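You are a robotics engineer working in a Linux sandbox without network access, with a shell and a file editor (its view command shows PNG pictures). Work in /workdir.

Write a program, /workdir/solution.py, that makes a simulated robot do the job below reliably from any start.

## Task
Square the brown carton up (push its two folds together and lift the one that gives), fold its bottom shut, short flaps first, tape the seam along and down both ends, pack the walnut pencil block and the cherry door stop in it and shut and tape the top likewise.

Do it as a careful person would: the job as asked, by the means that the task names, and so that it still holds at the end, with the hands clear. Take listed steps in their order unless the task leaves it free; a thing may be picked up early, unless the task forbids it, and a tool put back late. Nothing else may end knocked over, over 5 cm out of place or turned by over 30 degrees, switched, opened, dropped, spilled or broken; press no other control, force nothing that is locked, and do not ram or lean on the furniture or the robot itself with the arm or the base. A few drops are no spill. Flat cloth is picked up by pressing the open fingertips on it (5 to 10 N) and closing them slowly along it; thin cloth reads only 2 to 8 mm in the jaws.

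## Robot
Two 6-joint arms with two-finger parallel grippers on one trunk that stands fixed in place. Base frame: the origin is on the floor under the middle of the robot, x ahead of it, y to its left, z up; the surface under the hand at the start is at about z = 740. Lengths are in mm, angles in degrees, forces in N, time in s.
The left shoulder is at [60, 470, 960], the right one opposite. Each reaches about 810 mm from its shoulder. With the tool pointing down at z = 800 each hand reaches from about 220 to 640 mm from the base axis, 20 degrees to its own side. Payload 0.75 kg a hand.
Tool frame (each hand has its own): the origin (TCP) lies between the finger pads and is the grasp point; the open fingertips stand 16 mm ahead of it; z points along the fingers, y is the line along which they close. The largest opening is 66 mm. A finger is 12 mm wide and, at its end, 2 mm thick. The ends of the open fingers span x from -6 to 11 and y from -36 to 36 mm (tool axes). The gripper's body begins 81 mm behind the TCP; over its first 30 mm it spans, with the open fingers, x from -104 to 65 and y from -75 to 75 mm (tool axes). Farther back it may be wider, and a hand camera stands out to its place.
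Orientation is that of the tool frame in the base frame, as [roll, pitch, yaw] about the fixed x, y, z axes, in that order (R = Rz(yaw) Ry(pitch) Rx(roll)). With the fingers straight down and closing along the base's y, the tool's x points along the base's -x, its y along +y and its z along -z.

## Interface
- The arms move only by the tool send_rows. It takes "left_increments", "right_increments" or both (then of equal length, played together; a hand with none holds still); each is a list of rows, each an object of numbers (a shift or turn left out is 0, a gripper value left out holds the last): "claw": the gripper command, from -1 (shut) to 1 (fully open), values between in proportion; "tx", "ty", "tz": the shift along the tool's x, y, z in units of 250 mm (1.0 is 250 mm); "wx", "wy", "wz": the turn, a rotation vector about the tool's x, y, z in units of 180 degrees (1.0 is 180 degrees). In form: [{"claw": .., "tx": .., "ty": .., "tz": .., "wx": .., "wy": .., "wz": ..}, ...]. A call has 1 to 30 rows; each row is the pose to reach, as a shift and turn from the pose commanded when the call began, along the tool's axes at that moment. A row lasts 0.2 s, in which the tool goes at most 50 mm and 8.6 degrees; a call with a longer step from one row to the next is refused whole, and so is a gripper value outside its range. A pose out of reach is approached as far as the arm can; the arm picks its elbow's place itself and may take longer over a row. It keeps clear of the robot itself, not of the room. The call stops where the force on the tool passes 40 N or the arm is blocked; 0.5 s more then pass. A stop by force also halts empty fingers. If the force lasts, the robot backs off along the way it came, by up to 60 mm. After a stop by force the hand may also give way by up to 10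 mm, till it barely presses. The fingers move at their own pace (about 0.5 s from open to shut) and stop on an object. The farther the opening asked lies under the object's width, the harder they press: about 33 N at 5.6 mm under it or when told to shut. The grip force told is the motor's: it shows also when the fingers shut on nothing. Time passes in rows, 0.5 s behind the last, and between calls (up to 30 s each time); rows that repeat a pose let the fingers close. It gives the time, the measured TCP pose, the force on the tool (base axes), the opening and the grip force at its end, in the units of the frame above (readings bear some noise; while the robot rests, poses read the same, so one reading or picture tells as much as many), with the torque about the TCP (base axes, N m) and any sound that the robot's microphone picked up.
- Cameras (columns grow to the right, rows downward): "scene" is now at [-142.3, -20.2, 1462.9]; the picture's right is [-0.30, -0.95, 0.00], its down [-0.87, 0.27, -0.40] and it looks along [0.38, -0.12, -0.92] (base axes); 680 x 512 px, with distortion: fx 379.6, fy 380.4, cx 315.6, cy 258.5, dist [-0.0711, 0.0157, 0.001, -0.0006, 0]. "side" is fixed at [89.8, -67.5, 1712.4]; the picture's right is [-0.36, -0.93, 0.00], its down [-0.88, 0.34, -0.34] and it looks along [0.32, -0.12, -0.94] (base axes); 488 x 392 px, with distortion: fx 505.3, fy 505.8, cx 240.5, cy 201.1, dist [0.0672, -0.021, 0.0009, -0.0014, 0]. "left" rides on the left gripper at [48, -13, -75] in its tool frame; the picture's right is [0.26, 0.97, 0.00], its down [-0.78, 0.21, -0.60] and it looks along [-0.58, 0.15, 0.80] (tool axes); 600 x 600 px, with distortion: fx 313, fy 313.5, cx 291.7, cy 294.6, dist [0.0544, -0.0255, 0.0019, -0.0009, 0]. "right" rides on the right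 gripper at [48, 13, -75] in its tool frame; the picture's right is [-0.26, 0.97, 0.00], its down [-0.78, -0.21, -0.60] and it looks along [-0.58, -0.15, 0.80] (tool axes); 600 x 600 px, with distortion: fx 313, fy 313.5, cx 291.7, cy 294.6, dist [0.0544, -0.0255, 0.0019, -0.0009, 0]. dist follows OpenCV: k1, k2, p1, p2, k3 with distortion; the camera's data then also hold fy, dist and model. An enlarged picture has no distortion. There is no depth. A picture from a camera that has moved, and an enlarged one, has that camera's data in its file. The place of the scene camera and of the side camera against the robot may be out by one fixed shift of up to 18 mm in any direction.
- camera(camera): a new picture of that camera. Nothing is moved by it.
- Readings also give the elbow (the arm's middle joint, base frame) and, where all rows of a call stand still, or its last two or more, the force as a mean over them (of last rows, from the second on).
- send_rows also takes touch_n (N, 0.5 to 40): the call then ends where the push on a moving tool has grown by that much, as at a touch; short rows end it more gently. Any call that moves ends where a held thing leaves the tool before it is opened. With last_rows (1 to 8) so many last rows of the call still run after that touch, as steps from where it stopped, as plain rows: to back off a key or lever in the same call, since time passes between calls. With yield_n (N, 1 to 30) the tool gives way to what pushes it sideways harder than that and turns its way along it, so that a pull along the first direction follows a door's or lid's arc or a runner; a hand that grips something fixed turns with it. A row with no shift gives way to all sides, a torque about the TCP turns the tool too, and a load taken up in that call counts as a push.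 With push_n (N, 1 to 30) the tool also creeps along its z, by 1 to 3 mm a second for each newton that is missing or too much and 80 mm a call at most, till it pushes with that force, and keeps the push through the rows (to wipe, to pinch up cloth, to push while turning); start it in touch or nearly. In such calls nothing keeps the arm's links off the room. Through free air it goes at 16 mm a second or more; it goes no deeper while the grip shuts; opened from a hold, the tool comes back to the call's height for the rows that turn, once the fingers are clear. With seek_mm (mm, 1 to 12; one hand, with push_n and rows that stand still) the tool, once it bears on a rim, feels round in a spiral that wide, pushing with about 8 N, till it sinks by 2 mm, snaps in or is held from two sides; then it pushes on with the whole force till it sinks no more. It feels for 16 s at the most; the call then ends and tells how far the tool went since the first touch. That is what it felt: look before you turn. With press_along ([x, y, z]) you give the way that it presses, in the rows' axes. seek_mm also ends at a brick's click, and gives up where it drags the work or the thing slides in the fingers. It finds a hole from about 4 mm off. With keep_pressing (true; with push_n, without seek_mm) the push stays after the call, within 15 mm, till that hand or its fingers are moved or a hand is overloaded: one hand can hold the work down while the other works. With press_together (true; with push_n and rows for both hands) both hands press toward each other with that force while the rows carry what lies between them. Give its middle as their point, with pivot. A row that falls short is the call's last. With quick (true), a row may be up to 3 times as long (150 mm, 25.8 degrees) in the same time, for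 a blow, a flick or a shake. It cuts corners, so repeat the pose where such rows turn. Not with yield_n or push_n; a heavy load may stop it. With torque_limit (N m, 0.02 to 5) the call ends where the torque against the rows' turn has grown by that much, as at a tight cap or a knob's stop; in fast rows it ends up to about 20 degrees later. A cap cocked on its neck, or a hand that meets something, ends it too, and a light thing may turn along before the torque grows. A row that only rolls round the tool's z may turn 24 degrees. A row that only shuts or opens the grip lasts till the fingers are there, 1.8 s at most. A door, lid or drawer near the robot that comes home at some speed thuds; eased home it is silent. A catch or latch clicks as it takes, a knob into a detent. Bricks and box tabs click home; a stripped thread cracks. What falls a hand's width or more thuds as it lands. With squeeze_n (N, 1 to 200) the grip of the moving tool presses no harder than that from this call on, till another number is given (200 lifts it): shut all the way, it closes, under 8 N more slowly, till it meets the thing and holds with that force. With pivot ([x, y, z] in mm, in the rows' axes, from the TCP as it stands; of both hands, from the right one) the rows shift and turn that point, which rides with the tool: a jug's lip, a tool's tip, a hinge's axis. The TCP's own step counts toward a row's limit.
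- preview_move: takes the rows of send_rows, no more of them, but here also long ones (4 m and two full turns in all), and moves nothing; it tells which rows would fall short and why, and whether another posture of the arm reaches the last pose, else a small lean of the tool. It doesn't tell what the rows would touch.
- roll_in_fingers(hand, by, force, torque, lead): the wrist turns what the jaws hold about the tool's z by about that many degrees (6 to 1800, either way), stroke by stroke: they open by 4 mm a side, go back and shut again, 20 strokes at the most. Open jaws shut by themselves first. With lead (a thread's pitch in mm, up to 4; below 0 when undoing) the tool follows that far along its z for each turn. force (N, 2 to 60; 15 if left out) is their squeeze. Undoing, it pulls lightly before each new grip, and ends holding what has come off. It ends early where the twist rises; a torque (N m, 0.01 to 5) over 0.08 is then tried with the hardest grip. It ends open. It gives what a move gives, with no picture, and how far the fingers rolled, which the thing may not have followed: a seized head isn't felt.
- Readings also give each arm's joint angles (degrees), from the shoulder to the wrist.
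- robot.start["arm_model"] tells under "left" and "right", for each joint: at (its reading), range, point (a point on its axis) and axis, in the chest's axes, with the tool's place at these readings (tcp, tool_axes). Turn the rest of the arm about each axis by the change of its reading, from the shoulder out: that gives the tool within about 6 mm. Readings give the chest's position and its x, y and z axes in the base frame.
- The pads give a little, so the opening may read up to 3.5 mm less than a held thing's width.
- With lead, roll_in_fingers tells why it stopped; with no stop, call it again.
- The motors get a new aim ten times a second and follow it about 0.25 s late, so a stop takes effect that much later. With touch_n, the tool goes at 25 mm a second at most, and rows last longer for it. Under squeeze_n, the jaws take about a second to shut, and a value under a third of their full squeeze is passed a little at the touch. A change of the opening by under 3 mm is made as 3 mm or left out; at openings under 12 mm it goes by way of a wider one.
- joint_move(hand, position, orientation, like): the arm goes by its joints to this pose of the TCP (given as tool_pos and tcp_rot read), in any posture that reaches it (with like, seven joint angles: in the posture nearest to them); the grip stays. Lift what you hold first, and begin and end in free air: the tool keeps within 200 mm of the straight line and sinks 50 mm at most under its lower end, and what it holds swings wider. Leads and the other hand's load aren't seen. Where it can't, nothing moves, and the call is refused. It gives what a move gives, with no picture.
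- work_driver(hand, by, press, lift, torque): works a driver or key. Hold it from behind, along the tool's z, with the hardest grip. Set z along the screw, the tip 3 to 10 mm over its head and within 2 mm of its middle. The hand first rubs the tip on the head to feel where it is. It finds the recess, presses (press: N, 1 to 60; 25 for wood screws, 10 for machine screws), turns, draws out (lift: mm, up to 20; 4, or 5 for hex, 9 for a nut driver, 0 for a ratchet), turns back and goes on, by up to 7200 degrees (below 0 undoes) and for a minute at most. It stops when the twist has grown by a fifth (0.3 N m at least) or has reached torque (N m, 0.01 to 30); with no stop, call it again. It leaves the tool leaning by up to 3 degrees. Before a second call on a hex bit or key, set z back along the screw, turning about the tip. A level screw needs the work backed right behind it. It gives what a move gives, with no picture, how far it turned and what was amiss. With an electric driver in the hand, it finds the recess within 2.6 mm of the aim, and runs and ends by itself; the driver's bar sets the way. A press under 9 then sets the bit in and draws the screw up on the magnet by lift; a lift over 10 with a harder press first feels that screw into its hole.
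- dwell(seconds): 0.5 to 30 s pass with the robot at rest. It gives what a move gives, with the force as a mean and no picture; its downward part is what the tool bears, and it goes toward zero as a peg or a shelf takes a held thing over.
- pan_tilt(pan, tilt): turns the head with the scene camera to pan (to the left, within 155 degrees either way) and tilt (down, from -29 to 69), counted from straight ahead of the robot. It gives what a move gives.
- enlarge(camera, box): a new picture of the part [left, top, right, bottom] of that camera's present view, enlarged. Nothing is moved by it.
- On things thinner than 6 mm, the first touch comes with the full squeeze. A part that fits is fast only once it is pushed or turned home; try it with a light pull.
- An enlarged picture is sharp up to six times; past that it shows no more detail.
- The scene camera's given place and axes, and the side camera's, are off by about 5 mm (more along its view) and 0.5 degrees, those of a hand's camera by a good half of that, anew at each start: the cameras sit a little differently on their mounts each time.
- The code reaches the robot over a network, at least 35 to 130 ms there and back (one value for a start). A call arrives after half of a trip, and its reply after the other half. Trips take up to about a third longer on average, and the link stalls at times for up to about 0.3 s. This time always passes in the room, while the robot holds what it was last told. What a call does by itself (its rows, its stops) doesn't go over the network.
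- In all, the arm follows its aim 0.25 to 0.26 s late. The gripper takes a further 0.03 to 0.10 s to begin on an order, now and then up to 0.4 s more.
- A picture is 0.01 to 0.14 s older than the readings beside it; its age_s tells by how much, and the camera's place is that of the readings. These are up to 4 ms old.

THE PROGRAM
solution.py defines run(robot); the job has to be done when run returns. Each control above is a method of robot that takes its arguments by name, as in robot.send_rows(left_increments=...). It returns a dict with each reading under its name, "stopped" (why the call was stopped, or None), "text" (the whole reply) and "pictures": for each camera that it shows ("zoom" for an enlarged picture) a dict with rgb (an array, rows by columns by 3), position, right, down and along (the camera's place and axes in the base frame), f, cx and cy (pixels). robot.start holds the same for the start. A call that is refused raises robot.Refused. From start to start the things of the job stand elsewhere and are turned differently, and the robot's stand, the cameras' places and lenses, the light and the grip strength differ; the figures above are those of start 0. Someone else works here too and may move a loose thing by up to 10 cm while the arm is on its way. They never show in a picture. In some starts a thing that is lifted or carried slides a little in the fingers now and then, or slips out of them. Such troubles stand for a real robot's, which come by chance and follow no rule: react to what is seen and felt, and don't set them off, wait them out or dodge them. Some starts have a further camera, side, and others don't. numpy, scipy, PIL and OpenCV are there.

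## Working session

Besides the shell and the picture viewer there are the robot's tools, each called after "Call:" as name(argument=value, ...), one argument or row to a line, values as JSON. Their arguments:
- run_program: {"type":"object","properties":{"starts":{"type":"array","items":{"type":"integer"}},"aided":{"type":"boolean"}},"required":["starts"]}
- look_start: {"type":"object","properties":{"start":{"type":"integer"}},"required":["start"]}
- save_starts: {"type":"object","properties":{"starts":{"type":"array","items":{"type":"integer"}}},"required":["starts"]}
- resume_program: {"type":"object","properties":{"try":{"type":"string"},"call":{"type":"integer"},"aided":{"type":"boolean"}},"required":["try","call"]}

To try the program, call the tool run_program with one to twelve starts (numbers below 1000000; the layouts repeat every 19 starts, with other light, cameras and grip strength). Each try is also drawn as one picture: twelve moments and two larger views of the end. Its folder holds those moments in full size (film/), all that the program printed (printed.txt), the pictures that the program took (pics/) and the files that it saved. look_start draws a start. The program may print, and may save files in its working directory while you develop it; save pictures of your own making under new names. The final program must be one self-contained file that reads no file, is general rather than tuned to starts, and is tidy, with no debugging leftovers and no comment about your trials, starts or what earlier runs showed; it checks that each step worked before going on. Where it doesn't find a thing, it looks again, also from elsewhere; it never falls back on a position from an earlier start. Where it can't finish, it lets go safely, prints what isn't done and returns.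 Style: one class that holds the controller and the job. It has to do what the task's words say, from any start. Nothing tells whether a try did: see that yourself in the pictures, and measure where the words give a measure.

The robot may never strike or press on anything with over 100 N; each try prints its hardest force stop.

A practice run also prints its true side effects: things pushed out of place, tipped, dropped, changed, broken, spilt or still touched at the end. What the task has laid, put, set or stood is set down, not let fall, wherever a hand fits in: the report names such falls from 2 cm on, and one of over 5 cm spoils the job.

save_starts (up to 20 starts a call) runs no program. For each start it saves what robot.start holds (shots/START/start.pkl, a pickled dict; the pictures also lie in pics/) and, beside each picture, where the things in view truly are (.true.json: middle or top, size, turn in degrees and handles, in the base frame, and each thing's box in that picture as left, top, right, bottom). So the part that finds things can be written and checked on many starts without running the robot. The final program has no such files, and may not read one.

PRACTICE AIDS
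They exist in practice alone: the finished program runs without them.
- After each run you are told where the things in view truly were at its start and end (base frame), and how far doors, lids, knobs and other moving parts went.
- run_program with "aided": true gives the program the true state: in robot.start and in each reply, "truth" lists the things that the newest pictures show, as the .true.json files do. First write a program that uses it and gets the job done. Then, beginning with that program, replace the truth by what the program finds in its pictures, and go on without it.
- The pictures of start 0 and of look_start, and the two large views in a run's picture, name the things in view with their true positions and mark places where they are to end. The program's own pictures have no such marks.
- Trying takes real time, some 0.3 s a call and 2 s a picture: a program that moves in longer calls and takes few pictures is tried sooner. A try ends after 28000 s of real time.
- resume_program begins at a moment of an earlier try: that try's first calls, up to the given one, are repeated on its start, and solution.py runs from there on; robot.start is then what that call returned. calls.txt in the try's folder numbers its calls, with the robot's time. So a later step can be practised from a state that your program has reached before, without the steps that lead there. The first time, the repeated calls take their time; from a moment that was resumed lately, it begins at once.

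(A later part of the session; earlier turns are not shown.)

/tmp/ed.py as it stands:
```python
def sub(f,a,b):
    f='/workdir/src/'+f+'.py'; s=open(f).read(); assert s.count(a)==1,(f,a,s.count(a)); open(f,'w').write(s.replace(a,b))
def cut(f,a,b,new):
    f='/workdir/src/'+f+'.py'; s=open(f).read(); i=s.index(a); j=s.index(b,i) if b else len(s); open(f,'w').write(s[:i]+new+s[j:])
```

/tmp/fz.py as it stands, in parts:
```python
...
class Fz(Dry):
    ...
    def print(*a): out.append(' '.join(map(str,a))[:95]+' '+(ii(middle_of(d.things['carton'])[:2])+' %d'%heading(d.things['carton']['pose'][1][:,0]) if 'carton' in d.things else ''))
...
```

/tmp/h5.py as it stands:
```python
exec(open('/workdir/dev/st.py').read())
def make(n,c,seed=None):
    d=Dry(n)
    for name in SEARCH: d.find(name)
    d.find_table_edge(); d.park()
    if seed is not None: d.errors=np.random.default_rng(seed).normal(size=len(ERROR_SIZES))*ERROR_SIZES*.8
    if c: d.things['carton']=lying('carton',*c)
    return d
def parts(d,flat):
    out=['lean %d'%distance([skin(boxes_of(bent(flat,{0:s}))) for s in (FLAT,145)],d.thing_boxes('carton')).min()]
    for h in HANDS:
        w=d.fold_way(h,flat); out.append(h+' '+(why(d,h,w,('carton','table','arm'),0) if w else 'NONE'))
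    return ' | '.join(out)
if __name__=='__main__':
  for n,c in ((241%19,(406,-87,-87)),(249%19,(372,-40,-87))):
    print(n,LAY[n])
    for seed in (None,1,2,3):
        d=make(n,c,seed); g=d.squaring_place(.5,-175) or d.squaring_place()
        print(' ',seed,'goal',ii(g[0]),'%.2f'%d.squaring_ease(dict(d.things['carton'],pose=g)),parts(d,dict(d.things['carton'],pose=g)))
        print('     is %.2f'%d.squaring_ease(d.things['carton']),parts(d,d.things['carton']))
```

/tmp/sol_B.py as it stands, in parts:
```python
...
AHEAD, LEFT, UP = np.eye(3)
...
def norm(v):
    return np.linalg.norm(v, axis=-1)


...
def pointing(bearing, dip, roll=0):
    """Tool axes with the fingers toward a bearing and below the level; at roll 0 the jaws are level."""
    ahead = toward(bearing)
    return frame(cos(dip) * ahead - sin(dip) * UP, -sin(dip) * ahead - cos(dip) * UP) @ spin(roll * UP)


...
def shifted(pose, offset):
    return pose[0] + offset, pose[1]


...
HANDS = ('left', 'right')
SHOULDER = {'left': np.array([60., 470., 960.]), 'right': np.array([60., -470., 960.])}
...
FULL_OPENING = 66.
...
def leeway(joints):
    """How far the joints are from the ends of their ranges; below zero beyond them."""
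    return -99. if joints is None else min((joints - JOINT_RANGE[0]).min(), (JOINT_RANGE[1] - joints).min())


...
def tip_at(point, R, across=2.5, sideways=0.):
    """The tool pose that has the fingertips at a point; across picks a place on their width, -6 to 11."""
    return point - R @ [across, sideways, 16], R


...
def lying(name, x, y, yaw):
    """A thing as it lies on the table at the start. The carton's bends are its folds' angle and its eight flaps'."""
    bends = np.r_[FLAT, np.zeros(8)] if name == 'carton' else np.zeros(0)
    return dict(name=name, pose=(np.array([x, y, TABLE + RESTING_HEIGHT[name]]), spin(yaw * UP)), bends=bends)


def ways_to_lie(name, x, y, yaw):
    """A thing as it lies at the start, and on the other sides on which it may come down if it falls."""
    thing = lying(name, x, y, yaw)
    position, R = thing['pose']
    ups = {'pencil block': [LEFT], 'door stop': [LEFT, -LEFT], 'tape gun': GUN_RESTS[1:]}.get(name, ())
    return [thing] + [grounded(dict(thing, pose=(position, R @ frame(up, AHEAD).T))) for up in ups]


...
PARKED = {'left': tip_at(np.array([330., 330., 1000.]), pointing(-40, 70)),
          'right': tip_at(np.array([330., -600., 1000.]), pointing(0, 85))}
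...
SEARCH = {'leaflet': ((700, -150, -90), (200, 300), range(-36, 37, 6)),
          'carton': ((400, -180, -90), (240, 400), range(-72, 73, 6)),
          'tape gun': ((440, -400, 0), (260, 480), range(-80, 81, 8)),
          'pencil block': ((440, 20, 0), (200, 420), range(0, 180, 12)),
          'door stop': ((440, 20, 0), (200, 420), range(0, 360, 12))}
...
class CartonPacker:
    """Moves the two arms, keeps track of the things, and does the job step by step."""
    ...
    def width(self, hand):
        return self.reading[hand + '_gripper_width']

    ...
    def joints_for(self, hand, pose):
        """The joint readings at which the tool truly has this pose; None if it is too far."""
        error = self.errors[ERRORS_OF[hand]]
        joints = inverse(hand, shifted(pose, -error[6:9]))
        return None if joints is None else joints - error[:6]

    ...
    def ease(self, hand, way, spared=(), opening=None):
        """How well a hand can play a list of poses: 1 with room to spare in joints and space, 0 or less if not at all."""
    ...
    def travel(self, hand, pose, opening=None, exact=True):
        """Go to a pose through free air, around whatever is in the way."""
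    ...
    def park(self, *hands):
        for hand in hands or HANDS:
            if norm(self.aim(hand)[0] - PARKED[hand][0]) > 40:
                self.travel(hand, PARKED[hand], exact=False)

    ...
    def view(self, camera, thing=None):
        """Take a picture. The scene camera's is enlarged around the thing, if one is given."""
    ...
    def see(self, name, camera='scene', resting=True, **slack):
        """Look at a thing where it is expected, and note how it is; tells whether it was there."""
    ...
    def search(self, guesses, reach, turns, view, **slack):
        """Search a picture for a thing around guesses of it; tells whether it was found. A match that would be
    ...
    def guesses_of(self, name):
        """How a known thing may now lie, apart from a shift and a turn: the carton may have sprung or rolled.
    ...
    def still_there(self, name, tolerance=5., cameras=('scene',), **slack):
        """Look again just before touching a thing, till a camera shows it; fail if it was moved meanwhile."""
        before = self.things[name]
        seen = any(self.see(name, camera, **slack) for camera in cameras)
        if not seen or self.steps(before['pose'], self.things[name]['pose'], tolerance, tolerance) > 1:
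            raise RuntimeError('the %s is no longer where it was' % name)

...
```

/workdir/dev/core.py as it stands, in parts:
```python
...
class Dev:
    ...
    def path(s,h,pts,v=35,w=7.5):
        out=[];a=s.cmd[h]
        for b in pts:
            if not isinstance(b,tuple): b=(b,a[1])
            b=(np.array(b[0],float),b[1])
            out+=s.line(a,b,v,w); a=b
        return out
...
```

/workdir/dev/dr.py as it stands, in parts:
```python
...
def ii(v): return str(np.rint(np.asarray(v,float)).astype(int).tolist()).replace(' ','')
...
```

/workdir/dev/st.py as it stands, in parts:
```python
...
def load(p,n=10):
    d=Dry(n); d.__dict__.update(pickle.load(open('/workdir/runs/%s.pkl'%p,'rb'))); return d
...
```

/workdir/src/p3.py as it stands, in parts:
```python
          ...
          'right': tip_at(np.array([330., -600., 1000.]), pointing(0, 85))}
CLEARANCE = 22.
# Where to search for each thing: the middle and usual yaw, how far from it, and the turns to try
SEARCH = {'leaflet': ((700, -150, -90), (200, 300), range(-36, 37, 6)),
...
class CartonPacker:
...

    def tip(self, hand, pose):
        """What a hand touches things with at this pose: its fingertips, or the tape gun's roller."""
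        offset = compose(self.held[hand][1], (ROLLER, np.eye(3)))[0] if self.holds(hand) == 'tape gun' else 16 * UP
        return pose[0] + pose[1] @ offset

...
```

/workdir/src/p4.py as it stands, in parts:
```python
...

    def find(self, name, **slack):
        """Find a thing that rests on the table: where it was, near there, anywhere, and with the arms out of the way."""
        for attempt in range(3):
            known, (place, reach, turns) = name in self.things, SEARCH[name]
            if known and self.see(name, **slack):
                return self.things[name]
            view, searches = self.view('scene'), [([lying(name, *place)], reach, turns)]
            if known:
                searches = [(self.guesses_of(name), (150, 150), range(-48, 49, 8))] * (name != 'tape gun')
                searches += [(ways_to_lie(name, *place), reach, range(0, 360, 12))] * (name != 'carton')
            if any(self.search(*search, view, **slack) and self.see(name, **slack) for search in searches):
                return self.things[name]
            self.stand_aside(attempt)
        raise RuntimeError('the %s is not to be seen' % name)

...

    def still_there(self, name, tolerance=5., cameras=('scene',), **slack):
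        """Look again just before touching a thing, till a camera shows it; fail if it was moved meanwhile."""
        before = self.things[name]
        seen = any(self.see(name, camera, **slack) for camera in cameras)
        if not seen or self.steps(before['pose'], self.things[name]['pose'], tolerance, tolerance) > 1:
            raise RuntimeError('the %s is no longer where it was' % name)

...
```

```bash
cd /workdir; cat src/p6.py
```

```text
    # ------------------------------------------------------------ shutting the flaps

    def flaps(self):
        """Look at the upper flaps. Those that tape holds are shut; its edges would pass for theirs."""
        flaps = mouth(self.things['carton'])
        laid = {side: self.taped[flap['index']] for side, flap in flaps.items() if flap['index'] in self.taped}
        if not any(laid.values()) and not any(self.seam_holds(side, 40) for side in laid):
            return mouth(self.find('carton', folds=2., flaps=10.))
        self.expect({flap['index']: 90 for flap in flaps.values()})
        return mouth(self.find('carton', folds=2., flaps=0.))

    def pinch_short_flap(self, flap, stages):
        """Pinch a short flap from above. Gives the hand's poses for stages, each the flap's angle, how far the hand
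        is drawn back along it, and a shift of the carton."""
        ahead = unit(np.cross(flap['out'], UP)) * np.sign(flap['out'][1])

        def at(lean, angle, back=0., shift=0.):
            point, edgeward, _ = on_flap(flap, angle, 42 + back, -CARD / 2)
            return tip_at(point + 18 * ahead + shift, frame(sin(lean) * ahead - cos(lean) * edgeward, -ahead))

        stages = [(flap['angle'], 52), (flap['angle'],)] + stages
        way = self.choose('right', ([at(lean, *stage) for stage in stages] for lean in (10, 15, 20, 25, 5)), ('carton',), 50)
        if not way:
            raise RuntimeError('a short flap is out of reach')
        self.travel('right', way[0], 50)
        self.still_there('carton')
        self.move(12, right=way[1])
        self.grasp('right', .8, 8)
        return way[2:]

    def draw_carton(self, shift):
        """Slide the open carton over the table by its right flap."""
        flap = self.flaps()['right']
        way = self.pinch_short_flap(flap, [(flap['angle'], 0, shift), (flap['angle'], 56, shift)])
        self.move(6, right=way[0])
        self.things['carton'] = dict(self.things['carton'], pose=shifted(self.things['carton']['pose'], shift))
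        self.grip(right=36.)
        self.move(15, right=way[1])
        self.park()
        self.find('carton', shift=12., turn=6.)

    def crease_short_flaps(self):
        """Pinch each short flap and bend it in; pushing on upright ones would fold the whole carton flat."""
        for side in ('left', 'right'):
            flap = self.flaps()[side]
            if flap['angle'] > 12:
                continue
            way = self.pinch_short_flap(flap, [(angle,) for angle in np.linspace(flap['angle'], 52, 7)[1:]] + [(26,), (26, 56)])
            self.move(8, {'right': -3 * UP}, right=way[:-2])
            self.call('dwell', seconds=1.5)
            self.move(10, {'right': 0 * UP}, right=way[-2])
            self.grip(right=36.)
            self.expect({flap['index']: 23})
            self.move(15, right=way[-1])

    def fold_short_flaps(self):
        """Push both short flaps in at once, and hold them so far down that they stay level."""
        for attempt in range(5):
            flaps = self.flaps()
            start = min(flaps[hand]['angle'] for hand in HANDS)
            if start > 85 - 2 * attempt:
                return

            def at(hand, angle, off=0.):
                point, _, normal = on_flap(flaps[hand], angle, np.interp(angle, (30, 60, 110), (58, 48, 36)), off)
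                return touching(point, normal, pointing(heading(-flaps[hand]['out']), np.interp(angle, (100, 135), (42, 57))))

            for hand in HANDS:
                self.travel(hand, at(hand, start, 22), 20)
            self.still_there('carton', flaps=10.)
            for angles in np.split(np.linspace(start, 134, 15), 3):
                self.move(8, {hand: -6 * on_flap(flaps[hand], angles[-1], 0)[2] for hand in HANDS},
                          **{hand: [at(hand, angle) for angle in angles] for hand in HANDS})
            self.call('dwell', seconds=4)
            self.expect({flaps[hand]['index']: 88 for hand in HANDS})
            self.relax(**{hand: [at(hand, 110), at(hand, 85), at(hand, 60), at(hand, 20, 45)] for hand in HANDS})
        raise RuntimeError('the short flaps spring open')

    @staticmethod
    def pinching(flap, end, angle, back=0.):
        """The pose in which a hand pinches a long flap from its own end. Unlike a push, a pinch doesn't shove the light carton."""
        point, edgeward, _ = on_flap(flap, angle, 44, -CARD / 2)
        lean = 28 if end[1] > 0 else 20
        axes = frame(-cos(lean) * end - sin(lean) * edgeward, -np.sign(end[1]) * edgeward)
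        return tip_at(point + 72 * end - back * axes[:, 2], axes)

    def fold_near_flap(self):
        """With the right hand on the short flaps, the left folds the near long flap over them."""
        flaps = self.flaps()
        if flaps['near']['angle'] > 30:
            return
        at = functools.partial(self.pinching, flaps['near'], flaps['left']['out'])
        hold = tip_at((flaps['left']['hinge'] + flaps['right']['hinge']) / 2 + 25 * flaps['far']['out'], frame(-UP, flaps['near']['out']))
        self.travel('right', shifted(hold, 60 * UP), FULL_OPENING)
        self.travel('left', at(flaps['near']['angle'], 70), 46)
        self.still_there('carton', flaps=10.)
        self.move(8, {'right': -4 * UP}, right=shifted(hold, -5 * UP))
        self.move(12, left=at(flaps['near']['angle']))
        self.grasp('left', .8, 8)
        self.move(8, left=[at(angle) for angle in np.linspace(flaps['near']['angle'], 76, 7)[1:]])
        self.relax(20, right=shifted(hold, 110 * UP + 8 * flaps['far']['out']))
        self.move(8, left=at(64))
        self.expect({flaps['near']['index']: 60, flaps['left']['index']: 88, flaps['right']['index']: 88})

    def fold_far_flap(self):
        flaps = self.flaps()
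        if flaps['far']['angle'] > 30:
            return
        at = functools.partial(self.pinching, flaps['far'], flaps['right']['out'])
        self.travel('right', at(flaps['far']['angle'], 70), 46)
        self.move(12, right=at(flaps['far']['angle']))
        self.grasp('right', .8, 8)
        self.move(8, right=[at(angle) for angle in np.linspace(flaps['far']['angle'], 72, 7)[1:]])
        self.call('dwell', seconds=2)
        self.release_flap('right', 'far')

    def release_flap(self, hand, side):
        """Let a pinched long flap come back to where it rests, and only then let go; else it drags on a finger."""
        flaps = mouth(self.things['carton'])
        at = functools.partial(self.pinching, flaps[side], flaps[hand]['out'])
        self.move(8, **{hand: [at(58), at(44)]})
        self.grip(**{hand: 30.})
        self.expect({flaps[side]['index']: 38})
        self.move(15, **{hand: at(44, 75)})

    def shut_long_flaps(self):
        """Press the far flap down with the right hand, and let the left take over both."""
        flaps = self.flaps()
        far, left = flaps['far'], flaps['left']['out']
        if min(far['angle'], flaps['near']['angle']) < 25:
            raise RuntimeError('the long flaps spring open')
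        if far['angle'] < 72:
            def at(angle, axes, off=0.):
                point, _, normal = on_flap(far, angle, np.interp(angle, (45, 90), (60, 48)), off)
                return touching(point - 15 * left, normal, axes)

            way = self.choose('right', ([at(far['angle'], axes, 20)] + [at(angle, axes) for angle in np.linspace(far['angle'], 90, 5)]
                                        for bearing in (110, 90, 70) for dip in (55, 65) for axes in [pointing(bearing, dip)]), ('carton',), 0)
            if not way:
                raise RuntimeError('the far flap is out of reach')
            self.travel('right', way[0], 0)
            self.move(7, {'right': -8 * UP}, right=way[1:])
            self.press(right=-12 * UP)
            self.expect({far['index']: 90})
        if not self.opening['left'] and self.width('left') > .8:
            self.release_flap('left', 'near')
        self.hold_shut()
        if self.push['right'].any():
            self.relax(right=shifted(self.aim('right'), 60 * UP - 30 * left))

    def hold_shut(self):
        """Press the left hand's open fingertips on both long flaps, near the carton's left end."""
        flaps = self.flaps()
        near, left = flaps['near'], flaps['left']['out']
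        axes = pointing(heading(-left), 35)

        def at(angle, off=0.):
            point = on_flap(near, angle, np.interp(angle, (30, 90), (58, 42.5)), off)[0]
            return tip_at(point + 82 * left, axes, 11, -34)

        start = min(near['angle'] - 8 * (near['angle'] < 72), flaps['far']['angle'], 88)
        self.travel('left', shifted(at(start, 14), 14 * UP), FULL_OPENING)
        self.move(7, {'left': -5 * UP}, left=[at(angle) for angle in np.linspace(start, 90, 5)])
        self.press(left=-20 * UP)
        self.expect({flap['index']: 90 for flap in flaps.values()})

    # ------------------------------------------------------------ taping

    def see_gun(self, *cameras):
        """Note how the gun sits in the fingers; it may have swung about the line along which they close."""
        gun, tool, tried = self.things['tape gun'], self.pose('right'), []
        views = [self.view(camera, gun) for camera in cameras]
        for swing in np.r_[0, np.arange(0, 181, 12) - self.gun_pivot()]:
            guess = dict(gun, pose=compose(tool, swung(self.held['right'][1], PADS, swing * LEFT)))
            spread = pivoting(tool[1] * [4., 1.5, 4.], tool[1] * [2., 5., 2.], guess['pose'][0] - tool[0])
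            tried.append((*self.fitted(views, guess, spread), swing))
        gun, match, _ = max(tried, key=lambda found: found[1] - abs(found[2]) / 700)
        if match < LEAST_MATCH['tape gun'] / 2:
            raise RuntimeError('the tape gun is not to be seen in the hand')
        self.things['tape gun'], self.held['right'] = gun, ('tape gun', compose(invert(tool), gun['pose']))

    def pick(self, hand, name, way, opening, least, most, centre=np.zeros(3)):
        """Come along a way to a thing, and take hold of it. The jaws turn it square, with the given centre between them."""
        self.travel(hand, way[0], opening)
        self.still_there(name, 7., ('scene', hand))
        self.move(10, **{hand: way[1]})
        self.settle(hand)
        self.grasp(hand, least, most)
        pose = compose(invert(self.pose(hand)), self.things[name]['pose'])
        across = pose[1][:, np.abs(pose[1][1]).argmax()]
        pose = swung(pose, PADS, np.degrees(np.cross(across * np.sign(across[1]), LEFT)))
        self.held[hand], self.taken_at[hand] = (name, shifted(pose, -LEFT * (pose[0] + pose[1] @ centre))), way[1]

    def gun_pivot(self):
        """How far the gun has swung in the fingers: 0 across them as it lay, 90 in line with them."""
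        nose = self.held['right'][1][1][:, 0]
        return heading((-nose[0], nose[2]))

    @staticmethod
    def rearing(pose, turn=0., shift=np.zeros(3), until=62):
        """The gun's poses while it rears up on its nose, till it hangs free. Until a tilt, it also turns and shifts by so much."""
        nose, across = (pose[0] + pose[1] @ NOSE) * LEVEL + TABLE * UP, np.cross(UP, pose[1][:, 0])
        return [shifted(swung(swung(pose, nose, tilt * across), nose, turn * share ** 2 * UP), share * shift + lift * UP)
                for tilt, lift in ((0, 0), (12, 0), (24, 0), (36, 0), (48, 0), (62, 0), (76, 8), (80, 40))
                for share in [min(1, tilt / until)]]

    @staticmethod
    def leading(poses, grip, swing):
        """The hand's poses for those of the rearing gun, which swings so far in the fingers while its weight turns it."""
        return [compose(pose, invert(swung(grip, PADS, swing * min(1, k / 4) * LEFT))) for k, pose in enumerate(poses)]

    def gun_ways(self, gun):
        """The ways in which the right hand might take the lying gun, the plainest first."""
        (position, R), others = gun['pose'], self.thing_boxes('tape gun') + [BASE_PLATE]
        bearing, handle = heading(R[:, 0]), (position + R @ HANDLE) * LEVEL + (TABLE + 18) * UP
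        inward, turns = ((600, -560, 0) - position - R @ NOSE) * LEVEL, sorted({0, np.clip(bearing, -20, 20) - bearing}, key=abs)
        for roll, drawn, turn in itertools.product((0, 180) if R[2, 2] > 0 else (180, 0), (0, .3, .6, 1), turns):
            poses = self.rearing(gun['pose'], turn, drawn * inward)
            room = distance([skin(boxes_of(dict(gun, pose=pose))) for pose in poses], others)
            for dip in (90, 75, 60, 105) if room.min() > min(room[0], 18) - 6 and room[-1] > 15 else ():
                hold = tip_at(handle, pointing(bearing, dip, roll))
                yield [shifted(hold, 65 * UP)] + self.leading(poses, compose(invert(hold), gun['pose']), dip * cos(roll))

    def gun_way(self, gun):
        return self.choose('right', self.gun_ways(gun), ('tape gun', 'table'), 56) if lies_flat(gun) else None

    def dragging_routes(self, gun):
        """The poses by which the gun, however it rests, might slide to where it can be taken, and tip till it falls flat."""
        (position, R), others = gun['pose'], self.thing_boxes('tape gun')
        for normal in [normal for normal in (R[:, 2], -R[:, 2]) if normal[2] > -.4]:
            tip = np.cross(normal, UP) * heading((normal[2], norm(normal * LEVEL))) / max(.01, norm(normal * LEVEL))
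            stages = [gun] + [lowered(gun, share * tip * (1 - 35 / max(35, norm(tip)))) for share in (.35, .7, 1)] + [lowered(gun, tip)]
            turns = sorted((wrap(bearing - heading(stages[-1]['pose'][1][:, 0])) for bearing in (0, 40, -40)), key=abs)
            for turn, spot in itertools.product(turns, ((450, -500, 0), self.gun_home[0], (400, -560, 0))):
                ends = [dict(gun, pose=shifted(swung(stage['pose'], position, turn * UP), (spot - position) * LEVEL)) for stage in stages]
                if distance([skin(boxes_of(end)) for end in ends], others).min() > 15 and self.gun_way(ends[-1]):
                    yield self.sliding_route(gun, ends[0]['pose']) + [end['pose'] for end in ends[1:-1]]

    def dragging_ways(self, gun):
        """The ways in which the right hand might take the gun by its handle, as not yet tried, and lead it along such a route."""
        (position, R), bearing = gun['pose'], heading(gun['pose'][1][:, 0])
        holds = (tip_at(position + R @ (along, HANDLE[1], 0) + deep * axes[:, 2], axes)
                 for deep in (18, 10, 4) for lean in (0, 20, -20, 35, -35) for along in (-75, -110, -55)
                 for dip in (90, 70, 110, 50) for roll in (0, 180) for axes in [spin(lean * toward(bearing)) @ pointing(bearing, dip, roll)])
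        holds = (hold for hold in holds if all(self.steps(hold, tried, 12, 12) > 1 for tried in self.gun_holds)
                 and self.ease('right', [shifted(hold, -65 * hold[1][:, 2]), hold], (), 60) > .2)
        for hold, route in itertools.product(itertools.islice(holds, 12), self.dragging_routes(gun)):
            way = [shifted(compose(pose, compose(invert(gun['pose']), hold)), min(k, 4) * UP) for k, pose in enumerate(route)]
            yield [shifted(hold, -65 * hold[1][:, 2])] + way + [shifted(way[-1], 15 * UP - 75 * way[-1][1][:, 2])]

    def drag_gun(self):
        self.find('carton', shift=12., turn=8.)  # the gun may have shoved it
        gun = self.find('tape gun')
        way = self.choose('right', self.dragging_ways(gun), ('tape gun', 'table'), 50)
        if not way:
            return self.slide_out(gun, np.array([450., -520., 0.]))
        self.gun_holds.append(way[1])
        self.pick('right', 'tape gun', way, 60, 14, 42, HANDLE)
        self.move(10, right=way[2:-1])
        self.held['right'] = None
        self.grip(right=56.)
        self.move(10, right=way[-1])
        position, R = self.things['tape gun']['pose']
        self.things['tape gun'] = ways_to_lie('tape gun', *position[:2], heading(R[:, 0]))[int(R[2, 2] < 0)]
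        self.park('right')

    def take_gun(self):
        """Take the tape gun by its handle, and let it swing into line with the fingers."""
        for _ in range(6):
            if self.holds('right'):
                self.put_gun_back()
            gun = self.find('tape gun')
            if not self.gun_home or not self.gun_out and self.steps(self.gun_home, gun['pose'], 35, 26) > 1:
                self.gun_home = gun['pose']  # if someone has moved it, that is its place now
            self.gun_out, way = True, self.gun_way(gun)
            if not way:
                self.drag_gun()
                continue
            self.pick('right', 'tape gun', way, 56, 14, 30, HANDLE)
            self.held['right'] = 'tape gun', swung(self.held['right'][1], PADS, wrap(90 - self.gun_pivot()) * LEFT)
            self.move(8, right=way[2:])
            self.see_gun('right')
            if abs(self.gun_pivot() - 90) < 12 and self.held['right'][1][1][1, 1] > 0:
                return
        raise RuntimeError('the tape gun does not come into line with the fingers')

    def put_gun_back(self):
        """Set the gun's nose on the table, and lower its handle while it swings back in the fingers."""
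        with contextlib.suppress(RuntimeError):
            self.see_gun('right', 'scene')
        swing = wrap(self.gun_pivot() - 180 * (self.held['right'][1][1][1, 1] < 0))
        grip = swung(self.held['right'][1], PADS, -swing * LEFT)
        homes = [swung(self.gun_home, self.gun_home[0], turn * UP) for turn in (0, 11, -11, 21, -21)]
        way = self.choose('right', (self.leading(self.rearing(home, 0, ahead * home[1][:, 0], 36), grip, swing)[::-1]
                                    for aheads in ((0, 40, -40), (-70, -100, -130)) for home in homes for ahead in aheads), ('table',))
        if not way:
            raise RuntimeError("the tape gun's place is out of reach")
        self.travel('right', way[0])
        self.move(8, right=way[1:4])
        self.held['right'] = None
        self.things['tape gun'] = dict(self.things['tape gun'], pose=compose(way[-1], grip))
        self.move(8, right=way[4:])
        self.grip(right=56.)
        self.nudge(20, right=90 * UP)

    def return_gun(self):
        """Lay the gun back in its place, from the hand or from wherever it has fallen."""
        if not self.gun_out:
            return
        for _ in range(3):
            self.put_away()
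            if self.steps(self.find('tape gun', shift=12., turn=6.)['pose'], self.gun_home, 35, 26) == 1:
                self.gun_out = False
                return
            self.take_gun()
        raise RuntimeError('the tape gun is not in its place')

    def shows_tape(self, view, line, across):
        """Whether the tape, yellower than the card, lies along a line of points and not beside it."""
        points = line + np.outer((-9, 9, -50, 50), across)[:, None]
        yellow = sample(view['log'], project(view['lens'], self.camera_pose(view), points))[..., 2]
        yellow = yellow > np.median(yellow[2:]) + .07
        return yellow[:2].mean() > .85 and yellow[2:].mean() < .2

    def seam_holds(self, end, far):
        """Whether the tape lies flat on both long flaps, from the middle so far toward an end."""
        flaps = mouth(self.find('carton', flaps=0.))
        line = (flaps['near']['hinge'] + flaps['far']['hinge']) / 2 + np.outer(np.linspace(0, far, 20), flaps[end]['out'])
        return self.shows_tape(self.view('scene', self.things['carton']), line, flaps['far']['out'])

    def check_seam(self, *ends):
        if not all(self.seam_holds(end, 95) for end in ends):
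            raise RuntimeError('the tape does not hold the seam')

    def tail_holds(self):
        """Look with the right hand's camera whether the tape goes down the right end wall."""
        flaps = mouth(self.find('carton', flaps=0.))
        edge, out = flaps['right']['hinge'], flaps['right']['out']
        for dip, far in ((55, 40), (62, 75)):
            self.travel('right', tip_at(edge + far * out + 50 * UP, pointing(heading(-out), dip)), FULL_OPENING, False)
            if self.shows_tape(self.view('right'), edge - np.outer(np.arange(4, 37, 4), UP), flaps['far']['out']):
                return True
        return False

    def mend_tail(self):
        """Tape the right half again, more firmly, if the tape doesn't go down the wall."""
        if not self.tail_holds():
            self.shut_long_flaps()
            self.take_gun()
            self.tape_half(13.)
            self.return_gun()
            if not self.tail_holds():
                raise RuntimeError('the tape does not go down the end')
        self.park()

    def tear_off(self, out):
        """Draw the level gun away from the wall till the tape parts, and let it hang again."""
        self.sounds, start = '', self.aim('right')

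        def at(far, rise):
            return shifted(swung(start, self.tip('right', start), rise * np.cross(out, UP)), far * out)

        rise = next((rise for rise in (0, 15, 30) if leeway(self.joints_for('right', at(160, rise))) > 0), 45)
        for far in (125, 160, 195):
            self.relax(8, right=at(far, rise))
            if 'snap' in self.sounds:
                break
        self.move(14, right=shifted(at(far, 60), 30 * UP))

    def tape_half(self, push=9.):
        """Tape the seam from its middle to the right end and, with such a push, down that wall; tear the tape off."""
        flaps = self.flaps()
        if min(flaps[side]['angle'] for side in ('near', 'far')) < 82:
            raise RuntimeError('the long flaps are not shut')
        out, across = flaps['right']['out'], flaps['far']['out']
        edge = (flaps['near']['hinge'] + flaps['far']['hinge']) / 2 + (LONG + CARD) * out + CARD / 2 * UP

        def at(point, tilt):
            axes = spin(tilt * np.cross(UP, out)) @ np.column_stack([-UP, -out, np.cross(UP, out)])
            return compose((point - axes @ ROLLER, axes), invert(self.held['right'][1]))

        start = edge - (LONG + CARD + 9) * out + ROLLER_RADIUS * UP
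        tilt = next((tilt for tilt in (20, 24, 28) if leeway(self.joints_for('right', at(start + 40 * UP, tilt))) > 10), 34)
        self.travel('right', at(start + 35 * UP, tilt))
        self.see_gun('right', 'scene')
        self.move(8, right=at(start + 16 * UP, tilt))
        self.settle('right')
        self.move(5, right=at(start, tilt))
        self.taped[flaps['right']['index']] = False
        longer = self.press(right=-8 * UP)['right'] @ self.aim('right')[1]
        self.held['right'] = 'tape gun', shifted(self.held['right'][1], -longer)
        self.move(6, {'right': -9 * UP}, right=at(edge + ROLLER_RADIUS * UP - 22 * out, 20))
        lead = np.clip(-out @ self.overshoot('right'), -10, 15) * out  # the tape holds the soft arm back
        for angle, force in ((0, 9), (20, 8), (45, 5), (70, 2), (90, 0)):
            normal, drift = cos(angle) * UP + sin(angle) * out, across * (across @ self.overshoot('right')) * (angle > 45)
            self.move(7, {'right': -force * normal}, right=at(edge + lead - drift + (ROLLER_RADIUS + angle / 20) * normal, 20 + .72 * angle))
        self.see_gun('right', 'scene')  # held level, it sags in the fingers
        roller = self.tip('right', self.pose('right')) - edge
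        gap, down = roller @ out - ROLLER_RADIUS, min(0, -14 - roller[2]) * UP
        aim = shifted(self.aim('right'), -across * (across @ roller))  # the tape only goes on in line with what is laid
        self.move(5, right=[shifted(aim, max(0, -gap) * out + share * down) for share in (0, 1)])
        self.move(4, {'right': -push * out}, right=[shifted(aim, down - (gap + extra) * out) for extra in (0, 1)])
        self.nudge(5, right=((edge - self.tip('right', self.aim('right')))[2] - TAIL) * UP)
        self.tear_off(out)
        self.relax(left=shifted(self.aim('left'), 70 * UP))
        self.park('left')
        self.expect({flap['index']: 90 for flap in flaps.values()})
        self.check_seam('right')
        self.taped[flaps['right']['index']] = True

    def face_untaped_end(self):
        """Turn the carton so that an end that still needs tape is on the right."""
        carton = self.find('carton', shift=12., turn=8.)
        end = next(flap for flap in map(mouth(carton).get, ('right', 'left')) if not self.taped.get(flap['index']))
        self.swivel(heading(carton['pose'][1][:, 0]) - 90 - heading(end['out']), self.standing_place())
```

```bash
cd /workdir; cat dev/st.py; cat dev/dry.py; ls shots/200 shots/200/pics; python3 -c "
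import json;print(json.dumps(json.load(open('/workdir/shots/200/pics/000_right.true.json')))[:1500])"; cat /tmp/fz.py; cat /tmp/vf.py
```

```text
exec(open('/workdir/dev/dr.py').read().split("CART=0; LIM=5")[0]); CART=0; LIM=5
def load(p,n=10):
    d=Dry(n); d.__dict__.update(pickle.load(open('/workdir/runs/%s.pkl'%p,'rb'))); return d
def why(d,hand,way,spared=(),opening=None):
    Q=[d.joints_for(hand,p) for p in way]
    if any(q is None for q in Q): return 'far'
    t=d.tracks({hand:way[:1]+way},35)
    if not t: return 'no track leeway %d jump %d'%(min(map(leeway,Q)),np.abs(np.diff(Q,axis=0)).max())
    t=np.array(t[hand]); m=np.minimum(t-JOINT_RANGE[0],JOINT_RANGE[1]-t).min(0)
    return 'lee %s room %d'%(ii(m),d.clearances(hand,t,d.obstacles(hand,spared),opening).min())
"""dry.py [start]: run solution.py against a perfect kinematic robot"""
import sys,os,pickle,json,runpy,base64,tempfile
import numpy as np
os.chdir(tempfile.mkdtemp())
M=runpy.run_path('/workdir/solution.py'); G=M['run'].__globals__
n=int(sys.argv[1]) if len(sys.argv)>1 else 15
class Fake:
    class Refused(Exception): pass
    def __init__(s):
        s.r=pickle.load(open(f'/workdir/shots/{n}/start.pkl','rb')); s.pics=s.r['pictures']
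        s.r['truth']=json.load(open(f'/workdir/shots/{n}/pics/000_scene.true.json'))['things']
        s.p={h:(np.array(s.r[h+'_tool_pos']),G['rpy2R'](s.r[h+'_tcp_rot'])) for h in('left','right')}
        if G.get('STATE'):
            st=pickle.loads(base64.b64decode(G['STATE'])); s.p=dict(st['cmd']); s.r.update(st.get('r',{})); s.r['truth']=list(st['truth'].values())
        s.b={h:1 if s.r[h+'_joint angles'][5]>0 else -1 for h in s.p}
        s.start=s.rep()
    def rep(s,**k):
        r=dict(s.r,stopped=None,text='',**k)
        for h,(p,R) in s.p.items():
            r[h+'_tool_pos']=list(p); r[h+'_tcp_rot']=list(G['R2rpy'](R)); q=G['ik'](h,p,R,br=s.b[h]); r[h+'_joint angles']=list(np.insert(q,2,0))
            r[h+'_ft_force']=[0,0,float(max(0,3*(741-(p+16*R[:,2])[2])))]
        return r
    def send_rows(s,**a):
        for h in s.p:
            rows=a.get(h+'_increments')
            if rows:
                w=rows[-1]; p,R=s.p[h]
                s.p[h]=(p+R@np.array([w['tx'],w['ty'],w['tz']])*250,R@G['Rot'].from_rotvec(np.array([w['wx'],w['wy'],w['wz']])*np.pi).as_matrix())
        return s.rep()
    def joint_move(s,hand,position,orientation,like=None,**k):
        if like: s.b[hand]=1 if like[5]>0 else -1
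        s.p[hand]=(np.array(position),G['rpy2R'](orientation)); return s.rep()
    def camera(s,camera): return s.rep(pictures={camera:s.pics[camera]})
    def enlarge(s,camera,box): return s.rep(pictures={'zoom':s.pics[camera]})
    def __getattr__(s,k): return lambda **a:s.rep()
import io,contextlib
o=io.StringIO()
try:
    with contextlib.redirect_stdout(o): M['run'](Fake())
    print('dry ok'); print(''.join(l for l in o.getvalue().splitlines(True) if len(sys.argv)>2 and any(k in l for k in sys.argv[2:])))
except Exception as e:
    import traceback; print(o.getvalue()[-400:]); print(''.join(traceback.format_exc().splitlines(True)[-9:]))
shots/200:
pics
start.pkl

shots/200/pics:
000_left.json
000_left.png
000_left.true.json
000_right.json
000_right.png
000_right.true.json
000_scene.json
000_scene.png
000_scene.true.json
000_side.json
000_side.png
000_side.true.json
{"time_s": 0.0, "things": [{"name": "brown carton", "centre": [396.0, -148.0, 742.0], "size": [210.0, 101.0, 4.0], "yaw": -96.0, "tilt": 0, "foot_top_z": [740.0, 743.0]}, {"name": "walnut pencil block", "centre": [483.0, 112.0, 759.0], "size": [110.0, 44.0, 38.0], "yaw": 60.0, "tilt": 0, "foot_top_z": [740.0, 778.0]}, {"name": "brown carton inside", "top": [351.0, -143.0, 818.0], "size": [198.0, 138.0], "yaw": -96.0}, {"name": "cherry door stop", "centre": [347.0, 109.0, 757.0], "size": [120.0, 38.0, 34.0], "yaw": 14.0, "tilt": 0, "foot_top_z": [740.0, 774.0]}, {"name": "brown carton back top flap", "centre": [469.0, -306.0, 751.0], "handles": [[499.0, -309.0, 751.0]], "moves": "turns", "axis": [0.1, 1.0, 0.0], "pivot": [431.0, -302.0, 751.0], "now": 0.0, "shut_open": [90.0, 0.0], "box": [217, 46, 441, 165]}, {"name": "brown carton back wall", "centre": [381.0, -297.0, 751.0], "moves": "turns", "axis": [-1.0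, 0.1, 0.0], "pivot": [371.0, -401.0, 749.0], "now": 178.0, "shut_open": [90.0, 0.0], "box": [188, -20, 453, 83]}, {"name": "red tape gun", "centre": [428.0, -499.0, 769.0], "size": [307.0, 125.0, 58.0], "yaw": -1.0, "tilt": 0, "foot_top_z": [740.0, 798.0], "handles": [[334.0, -515.0, 769.0]], "box": [5, -20, 211, 257]}, {"name": "brown carton left bottom flap", "centre": [314.0, -109.0, 748.0], "handles": [[282.0, -130.0, 749.0]], "moves": "turns", "axis": [-0.1, -0.99, 0.03], "pivot": [352.0, -113.0, 748.0], "now": 0.0, "shut_open": [90.0, 0.0]}, {"name": "brown carton l
exec(open('/workdir/dev/st.py').read())
import builtins
class Fz(Dry):
    def jolt(s,xy,turn):
        c=s.things['carton']; m=middle_of(c)
        s.things['carton']=dict(c,pose=shifted(swung(c['pose'],m,s.rng.normal()*turn*UP),np.r_[s.rng.normal(size=2)*xy,0]))
    def drag(s,g): super().drag(g); s.jolt(7,2.5); s.log.append('D')
    def calibrate(s,c): s.calibrated.update(HANDS); s.jolt(2,.5)
    def pop_open(s):
        flat=s.things['carton']['bends'][0]<=12; super().pop_open()
        if flat: s.jolt(6,2)
    def lean_over(s,t): super().lean_over(t); s.jolt(5,2)
    def stand_up(s): super().stand_up(); s.jolt(11,3)
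    def swivel(s,*a,**k): super().swivel(*a,**k); s.jolt(11,3)
    def roll_over(s): super().roll_over(); s.jolt(8,3)
    def tape_half(s,*a): super().tape_half(*a); s.jolt(3,1)
for n,seed in eval(sys.argv[1]):
    d=Fz(n); d.rng=np.random.default_rng(seed*100+n); d.errors=d.rng.normal(size=len(ERROR_SIZES))*ERROR_SIZES*.8; out=[]; t0=time.time()
    def print(*a): out.append(' '.join(map(str,a))[:95]+' '+(ii(middle_of(d.things['carton'])[:2])+' %d'%heading(d.things['carton']['pose'][1][:,0]) if 'carton' in d.things else ''))
    try: d.run()
    except Exception as e: out.append('CRASH '+traceback.format_exc()[-400:])
    builtins.print(n,seed,'%.0fs'%(time.time()-t0),''.join(l for l in d.log if l=='D'),len(out),list(dict.fromkeys(o for o in out if 'is packed' not in o))[:4],flush=True)
import sys,glob,json,os
from PIL import Image,ImageDraw
run=sys.argv[1]; starts=sys.argv[2:]; W=260; rows=[]
num=lambda f:int(os.path.basename(f).split('_')[0])
for s in starts:
    d='/workdir/runs/%s_start%s/pics/'%(run,s); T=[]; I=[]
    for f in sorted(glob.glob(d+'*right.json'),key=num):
        j=json.load(open(f))
        if num(f)>280 and j['right'][0]<-.85 and j['along'][1]>.7: T.append(f[:-4]+'png')
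        if num(f)>280 and j['along'][2]<-.85 and j['along'][1]<-.08 and j['position'][1]>-230 and j['position'][2]<1080: I.append(f[:-4]+'png')
    rows.append((s,[sorted(glob.glob(d+'*zoom.png'),key=num)[-1]]+I[-1:]+T))
cols=max(len(T) for s,T in rows); im=Image.new('RGB',(W*cols,W*len(rows)))
for r,(s,T) in enumerate(rows):
    for c,f in enumerate(T):
        p=Image.open(f)
        if c>1: p=p.crop((80,0,520,440))
        im.paste(p.resize((W,W)),(c*W,r*W)); ImageDraw.Draw(im).text((3+c*W,r*W+3),'%s/%d'%(s,num(f)),fill='yellow')
im.save('/tmp/m.png'); print(im.size)
```

```bash
cd /workdir; cat dev/dr.py; python3 -c "
import pickle
s=pickle.load(open('/workdir/shots/200/start.pkl','rb')); print(s.keys()); print(s['pictures']['left'].keys())"
```

```text
import sys,pickle,glob,traceback,time
exec(compile(''.join(open(f).read() for f in sorted(glob.glob('/workdir/src/p[1-9].py'))),'job','exec'))
np.set_printoptions(precision=1,suppress=True,linewidth=220)
LAY=pickle.load(open('/workdir/dev/lay.pkl','rb'))
def ii(v): return str(np.rint(np.asarray(v,float)).astype(int).tolist()).replace(' ','')
EDGE=pickle.load(open('/workdir/dev/edge.pkl','rb'))
VIEW=dict(camera='scene',log=np.zeros((512,680,3),np.float32),lens=(380,380,315,258,0,0,0,0),pose=(np.array([0,0,1460.]),np.diag([1.,-1,-1])))
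class Rob:
    Refused=KeyError
    def __init__(s,n): s.start={k:v for k,v in pickle.load(open(f'/workdir/shots/{n}/start.pkl','rb')).items() if k!='pictures'}
    def __getattr__(s,k): return lambda **a:dict(stopped=None,text='heard: rip snap')
class Dry(CartonPacker):
    def __init__(s,n): super().__init__(Rob(n)); s.lay=LAY[n]; s.nn=n; s.worst={}; s.rows=0; s.log=[]
    def view(s,*a): return VIEW
    def see(s,name,*a,**k): return True
    def find(s,name,**k):
        if name not in s.things: s.things[name]=lying(name,*s.lay[name])
        return s.things[name]
    def calibrate(s,c): pass
    def shows_tape(s,*a): return True
    def lies_inside(s,name):
        c=s.things['carton']; m=middle_of(c)*LEVEL+TABLE*UP; s.travel('right', tip_at(m + 215 * UP, pointing(heading(mouth(c)['far']['out']), 105)), FULL_OPENING, False); s.things[name]=lying(name,m[0],m[1]+25,0); return True
    def search(s,g,*a,**k): s.things[g[0]['name']]=g[0]; return True
    def see_gun(s,*c):
        s.call('dwell')
    def find_table_edge(s): s.table_edge=EDGE[s.nn]
    def pick(s,h,name,*a): s.target=name; super().pick(h,name,*a); s.log.append('%s%s'%(h[0],name[0]))
    def grasp(s,h,a,b): s.grip(**{h:0.}); s.reading[h+'_gripper_width']=(a+b)/2
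    def follow(s,tracks,push=None,opening=None):
        s.opening.update(opening or {}); f=sys._getframe(1)
        while f.f_code.co_name in('move','nudge','bear','grip','relax','press','grasp','travel','park'): f=f.f_back
        key='%s:%d'%(f.f_code.co_name,f.f_lineno-f.f_code.co_firstlineno); N=max(map(len,tracks.values())); s.rows+=N+3
        for k in sorted(set(list(range(0,N,2))+[N-1])):
            for h,t in tracks.items():
                s.goal[h]=t[min(k,len(t)-1)]; s.reading[h+'_joint angles']=np.insert(s.goal[h],2,0)
                if not s.held[h] and h in(opening or {}): s.reading[h+'_gripper_width']=s.opening[h]
            s.call('dwell')
            for h in tracks:
                q=[s.goal[h]]; m=dict(joint=leeway(q[0]),pitch=q[0][4]-4)
                m['arm']=s.clearances(h,q,s.arm_boxes(HANDS[h=='left']))[0]/2
                m['things']=s.clearances(h,q,[BASE_PLATE]+s.thing_boxes('carton',s.holds(h),getattr(s,'target',None)))[0]/2
                body=hand_skin(h,round(s.opening[h])); body=body[body[:,2]<-30]; p,R=s.pose(h)
                m['body']=distance([body@R.T+p],[TABLE_TOP]+(boxes_of(s.things['carton']) if 'carton' in s.things and CART else []))[0]/2
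                for kk,v in m.items():
                    v=v*2 if kk in('arm','things','body') else v
                    if v<(LIM*2 if kk in('arm','things','body') else LIM): s.worst[(key,h[0],kk)]=min(v,s.worst.get((key,h[0],kk),99))
        s.push.update(push or {})
CART=0; LIM=5
if __name__=='__main__':
    exec(sys.argv[2] if len(sys.argv)>2 else '')
    allw={}
    for n in eval(sys.argv[1]):
        d=Dry(n); t0=time.time(); out=[]
        try:
            for words,*steps in d.plan():
                for st in steps:
                    st(); nm=getattr(st,'func',st).__name__
                    if nm in('bring_near','stand_up','roll_over'): out.append(ii(middle_of(d.things['carton'])[:2]))
        except RuntimeError as e:
            tb=traceback.extract_tb(e.__traceback__); out.append('FAIL %s %s'%(e,['%s:%d'%(t.name,t.lineno) for t in tb[1:]]))
        print(n,'%.0fs rows %d'%(time.time()-t0,d.rows),*out,*[l for l in d.log if l!='rt'])
        for k,v in d.worst.items(): allw.setdefault(k,[]).append((round(v),n))
    for k,v in allw.items(): print(*k,len(v),sorted(v)[:4])
dict_keys(['stopped', 'text', 'clock', 'left_tool_pos', 'left_tcp_rot', 'left_ft_force', 'left_moment', 'left_gripper_width', 'left_finger_force', 'left_joint angles', 'left_elbow', 'right_tool_pos', 'right_tcp_rot', 'right_ft_force', 'right_moment', 'right_gripper_width', 'right_finger_force', 'right_joint angles', 'right_elbow', 'chest position', 'chest axes', 'head pan, tilt', 'pictures', 'arm_model'])
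dict_keys(['position', 'right', 'down', 'along', 'f', 'cx', 'cy', 'fy', 'dist', 'model', 'age_s', 'rgb'])
```

```bash
cd /workdir; cp -r src /tmp/src_bak_120; cat > /tmp/e1.py <<'EOF'
import sys; sys.path.insert(0,'/tmp')
from ed import *
cut('p4','    def find(self, name, **slack):','    def still_there(', '''    def spot(self, name, camera, **slack):
        """Search a camera's whole picture for a thing, first near where it was; tells whether it was found."""
        view, (place, reach, turns) = self.view(camera), SEARCH[name]
        searches = [([lying(name, *place)], reach, turns)]
        if name in self.things:
            searches = [(self.guesses_of(name), (150, 150), range(-48, 49, 8))] * (name != 'tape gun')
            searches += [(ways_to_lie(name, *place), reach, range(0, 360, 12))] * (name != 'carton')
        return any(self.search(*search, view, **slack) and self.see(name, camera, **slack) for search in searches)

    def find(self, name, **slack):
        """Find a thing that rests on the table: where it was, anywhere, with the free hands out of the head's view,
        and at last from elsewhere, with the hands' cameras."""
        for attempt in range(3):
            if name in self.things and self.see(name, **slack) or self.spot(name, 'scene', **slack):
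                return self.things[name]
            for hand in filter(self.is_free, HANDS):
                self.travel(hand, shifted(PARKED[hand], attempt * (np.sign(SHOULDER[hand][1]) * 110 * LEFT + 40 * UP)), exact=False)
        for hand in HANDS if all(map(self.is_free, HANDS)) else ():
            self.travel(hand, LOOKOUT[hand], FULL_OPENING, False)
            found = self.spot(name, hand, **slack)
            self.park(hand)
            if found:
                return self.things[name]
        raise RuntimeError('the %s is not to be seen' % name)

''')
sub('p3','''CLEARANCE = 22.
''','''LOOKOUT = {'left': tip_at(np.array([300., 90., 1000.]), pointing(0, 90)),
           'right': tip_at(np.array([300., -340., 1000.]), pointing(0, 90))}
CLEARANCE = 22.
''')
sub('p3','''    def tip(self, hand, pose):''','''    def pinches(self, hand):
        return not self.opening[hand] and self.width(hand) > .8

    def is_free(self, hand):
        return not self.pinches(hand) and not self.push[hand].any()

    def tip(self, hand, pose):''')
sub('p6',"if not self.opening['left'] and self.width('left') > .8:","if self.pinches('left'):")
EOF
python3 /tmp/e1.py; grep -n "stand_aside" -r src
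cat > /tmp/hl.py <<'EOF'
exec(open('/workdir/dev/st.py').read())
import json
class R2:
    Refused=KeyError
    def __init__(s,n): s.start=pickle.load(open(f'/workdir/shots/{n}/start.pkl','rb'))
    def camera(s,camera): return s.start
TR={'carton':'brown carton','tape gun':'red tape gun','pencil block':'walnut pencil block','door stop':'cherry door stop'}
for n in eval(sys.argv[1]):
    out=[]
    for hand in HANDS:
        T={t['name']:t for t in json.load(open(f'/workdir/shots/{n}/pics/000_{hand}.true.json'))['things']}
        for name in TR:
            c=CartonPacker(R2(n)); ok=c.spot(name,hand); t=T.get(TR[name]); box=t and t.get('box')
            inview=bool(box) and min(box)>0 and max(box)<600
            e=None
            if name in c.things and t:
                p=c.things[name]['pose'][0]; e=norm((p-t['centre'])[:2])
            if ok or inview: out.append('%s/%s:%s%s'%(hand[0],name[:4],'%d'%e if ok and e is not None else 'MISS','' if inview else '(part)' if box else '(out)'))
    print(n,*out,flush=True)
EOF
nproc; time python3 /tmp/hl.py 'range(200,204)'
python3 - <<'EOF'
import sys; sys.argv=['x']
exec(open('/tmp/h5.py').read().split("if __name__")[0])
d=make(3,None)
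for h in HANDS: print(h, ii(d.joints_for(h,LOOKOUT[h])), leeway(d.joints_for(h,LOOKOUT[h])), d.ease(h,[LOOKOUT[h]],(),66))
EOF
```

```text
2
200 l/cart:12(part) l/penc:7 l/door:15 r/cart:24(out) r/tape:29(part)
201 l/cart:MISS l/penc:22 l/door:12 r/cart:12 r/tape:34
202 r/cart:1
203 l/cart:MISS l/penc:18 l/door:17 r/cart:5 r/tape:24(part)
left [57,18,74,0,88,57] 37.93060793730743 1.0
right [28,-15,115,0,81,28] 45.44579392395566 1.0
real	0m48.190s
user	0m47.744s
sys	0m0.741s
```

```bash
cd /workdir; diff -r /tmp/src_bak_120 src; (python3 /tmp/hl.py 'range(204,212)' > /tmp/hl1.txt 2>&1 &) ; python3 /tmp/hl.py 'range(212,220)' > /tmp/hl2.txt 2>&1; sleep 10; cat /tmp/hl1.txt /tmp/hl2.txt
```

```text
diff -r /tmp/src_bak_120/p3.py src/p3.py
4a5,6
> LOOKOUT = {'left': tip_at(np.array([300., 90., 1000.]), pointing(0, 90)),
>            'right': tip_at(np.array([300., -340., 1000.]), pointing(0, 90))}
88a91,96
> 
>     def pinches(self, hand):
>         return not self.opening[hand] and self.width(hand) > .8
> 
>     def is_free(self, hand):
>         return not self.pinches(hand) and not self.push[hand].any()
diff -r /tmp/src_bak_120/p4.py src/p4.py
113a114,122
>     def spot(self, name, camera, **slack):
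>         """Search a camera's whole picture for a thing, first near where it was; tells whether it was found."""
>         view, (place, reach, turns) = self.view(camera), SEARCH[name]
>         searches = [([lying(name, *place)], reach, turns)]
>         if name in self.things:
>             searches = [(self.guesses_of(name), (150, 150), range(-48, 49, 8))] * (name != 'tape gun')
>             searches += [(ways_to_lie(name, *place), reach, range(0, 360, 12))] * (name != 'carton')
>         return any(self.search(*search, view, **slack) and self.see(name, camera, **slack) for search in searches)
> 
115c124,125
<         """Find a thing that rests on the table: where it was, near there, anywhere, and with the arms out of the way."""
---
>         """Find a thing that rests on the table: where it was, anywhere, with the free hands out of the head's view,
>         and at last from elsewhere, with the hands' cameras."""
117,118c127
<             known, (place, reach, turns) = name in self.things, SEARCH[name]
<             if known and self.see(name, **slack):
---
>             if name in self.things and self.see(name, **slack) or self.spot(name, 'scene', **slack):
120,124c129,135
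<             view, searches = self.view('scene'), [([lying(name, *place)], reach, turns)]
<             if known:
<                 searches = [(self.guesses_of(name), (150, 150), range(-48, 49, 8))] * (name != 'tape gun')
<                 searches += [(ways_to_lie(name, *place), reach, range(0, 360, 12))] * (name != 'carton')
<             if any(self.search(*search, view, **slack) and self.see(name, **slack) for search in searches):
---
>             for hand in filter(self.is_free, HANDS):
>                 self.travel(hand, shifted(PARKED[hand], attempt * (np.sign(SHOULDER[hand][1]) * 110 * LEFT + 40 * UP)), exact=False)
>         for hand in HANDS if all(map(self.is_free, HANDS)) else ():
>             self.travel(hand, LOOKOUT[hand], FULL_OPENING, False)
>             found = self.spot(name, hand, **slack)
>             self.park(hand)
>             if found:
126d136
<             self.stand_aside(attempt)
128,133d137
< 
<     def stand_aside(self, attempt):
<         """Take the free hands out of the head's view, to another place each time."""
<         for hand in HANDS:
<             if not self.held[hand] and not self.push[hand].any():
<                 self.travel(hand, shifted(PARKED[hand], attempt * (np.sign(SHOULDER[hand][1]) * 110 * LEFT + 40 * UP)), exact=False)
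diff -r /tmp/src_bak_120/p6.py src/p6.py
146c146
<         if not self.opening['left'] and self.width('left') > .8:
---
>         if self.pinches('left'):
204 l/cart:MISS l/penc:19 l/door:29 r/cart:19 r/tape:41(part)
205 l/cart:MISS l/penc:20 l/door:17 r/cart:19 r/tape:MISS
206 r/cart:MISS(out) r/tape:22(part)
207 r/cart:MISS(out) r/door:27(part)
208 l/penc:14 l/door:18 r/cart:23(out)
209 l/cart:MISS l/penc:22 l/door:12(part) r/cart:17(out) r/tape:23(part)
210 r/cart:19(part) r/tape:MISS
211 l/penc:1 l/door:19 r/cart:28
212 l/cart:16 l/penc:42 l/door:32 r/cart:14(out)
213 l/cart:MISS l/penc:8 l/door:14 r/cart:3(part) r/tape:2(part)
214 l/cart:9(part) l/penc:4 l/door:7 r/cart:9(out)
215 r/cart:4 r/tape:MISS
216 l/penc:9 l/door:10 r/cart:14(out) r/tape:MISS(out)
217 l/cart:MISS l/penc:12 l/door:23 r/cart:21
218 l/cart:MISS l/penc:12 l/door:12 r/cart:11(out)
219 l/cart:16 l/penc:5 l/door:14 r/cart:9(out) r/tape:18(part)
```

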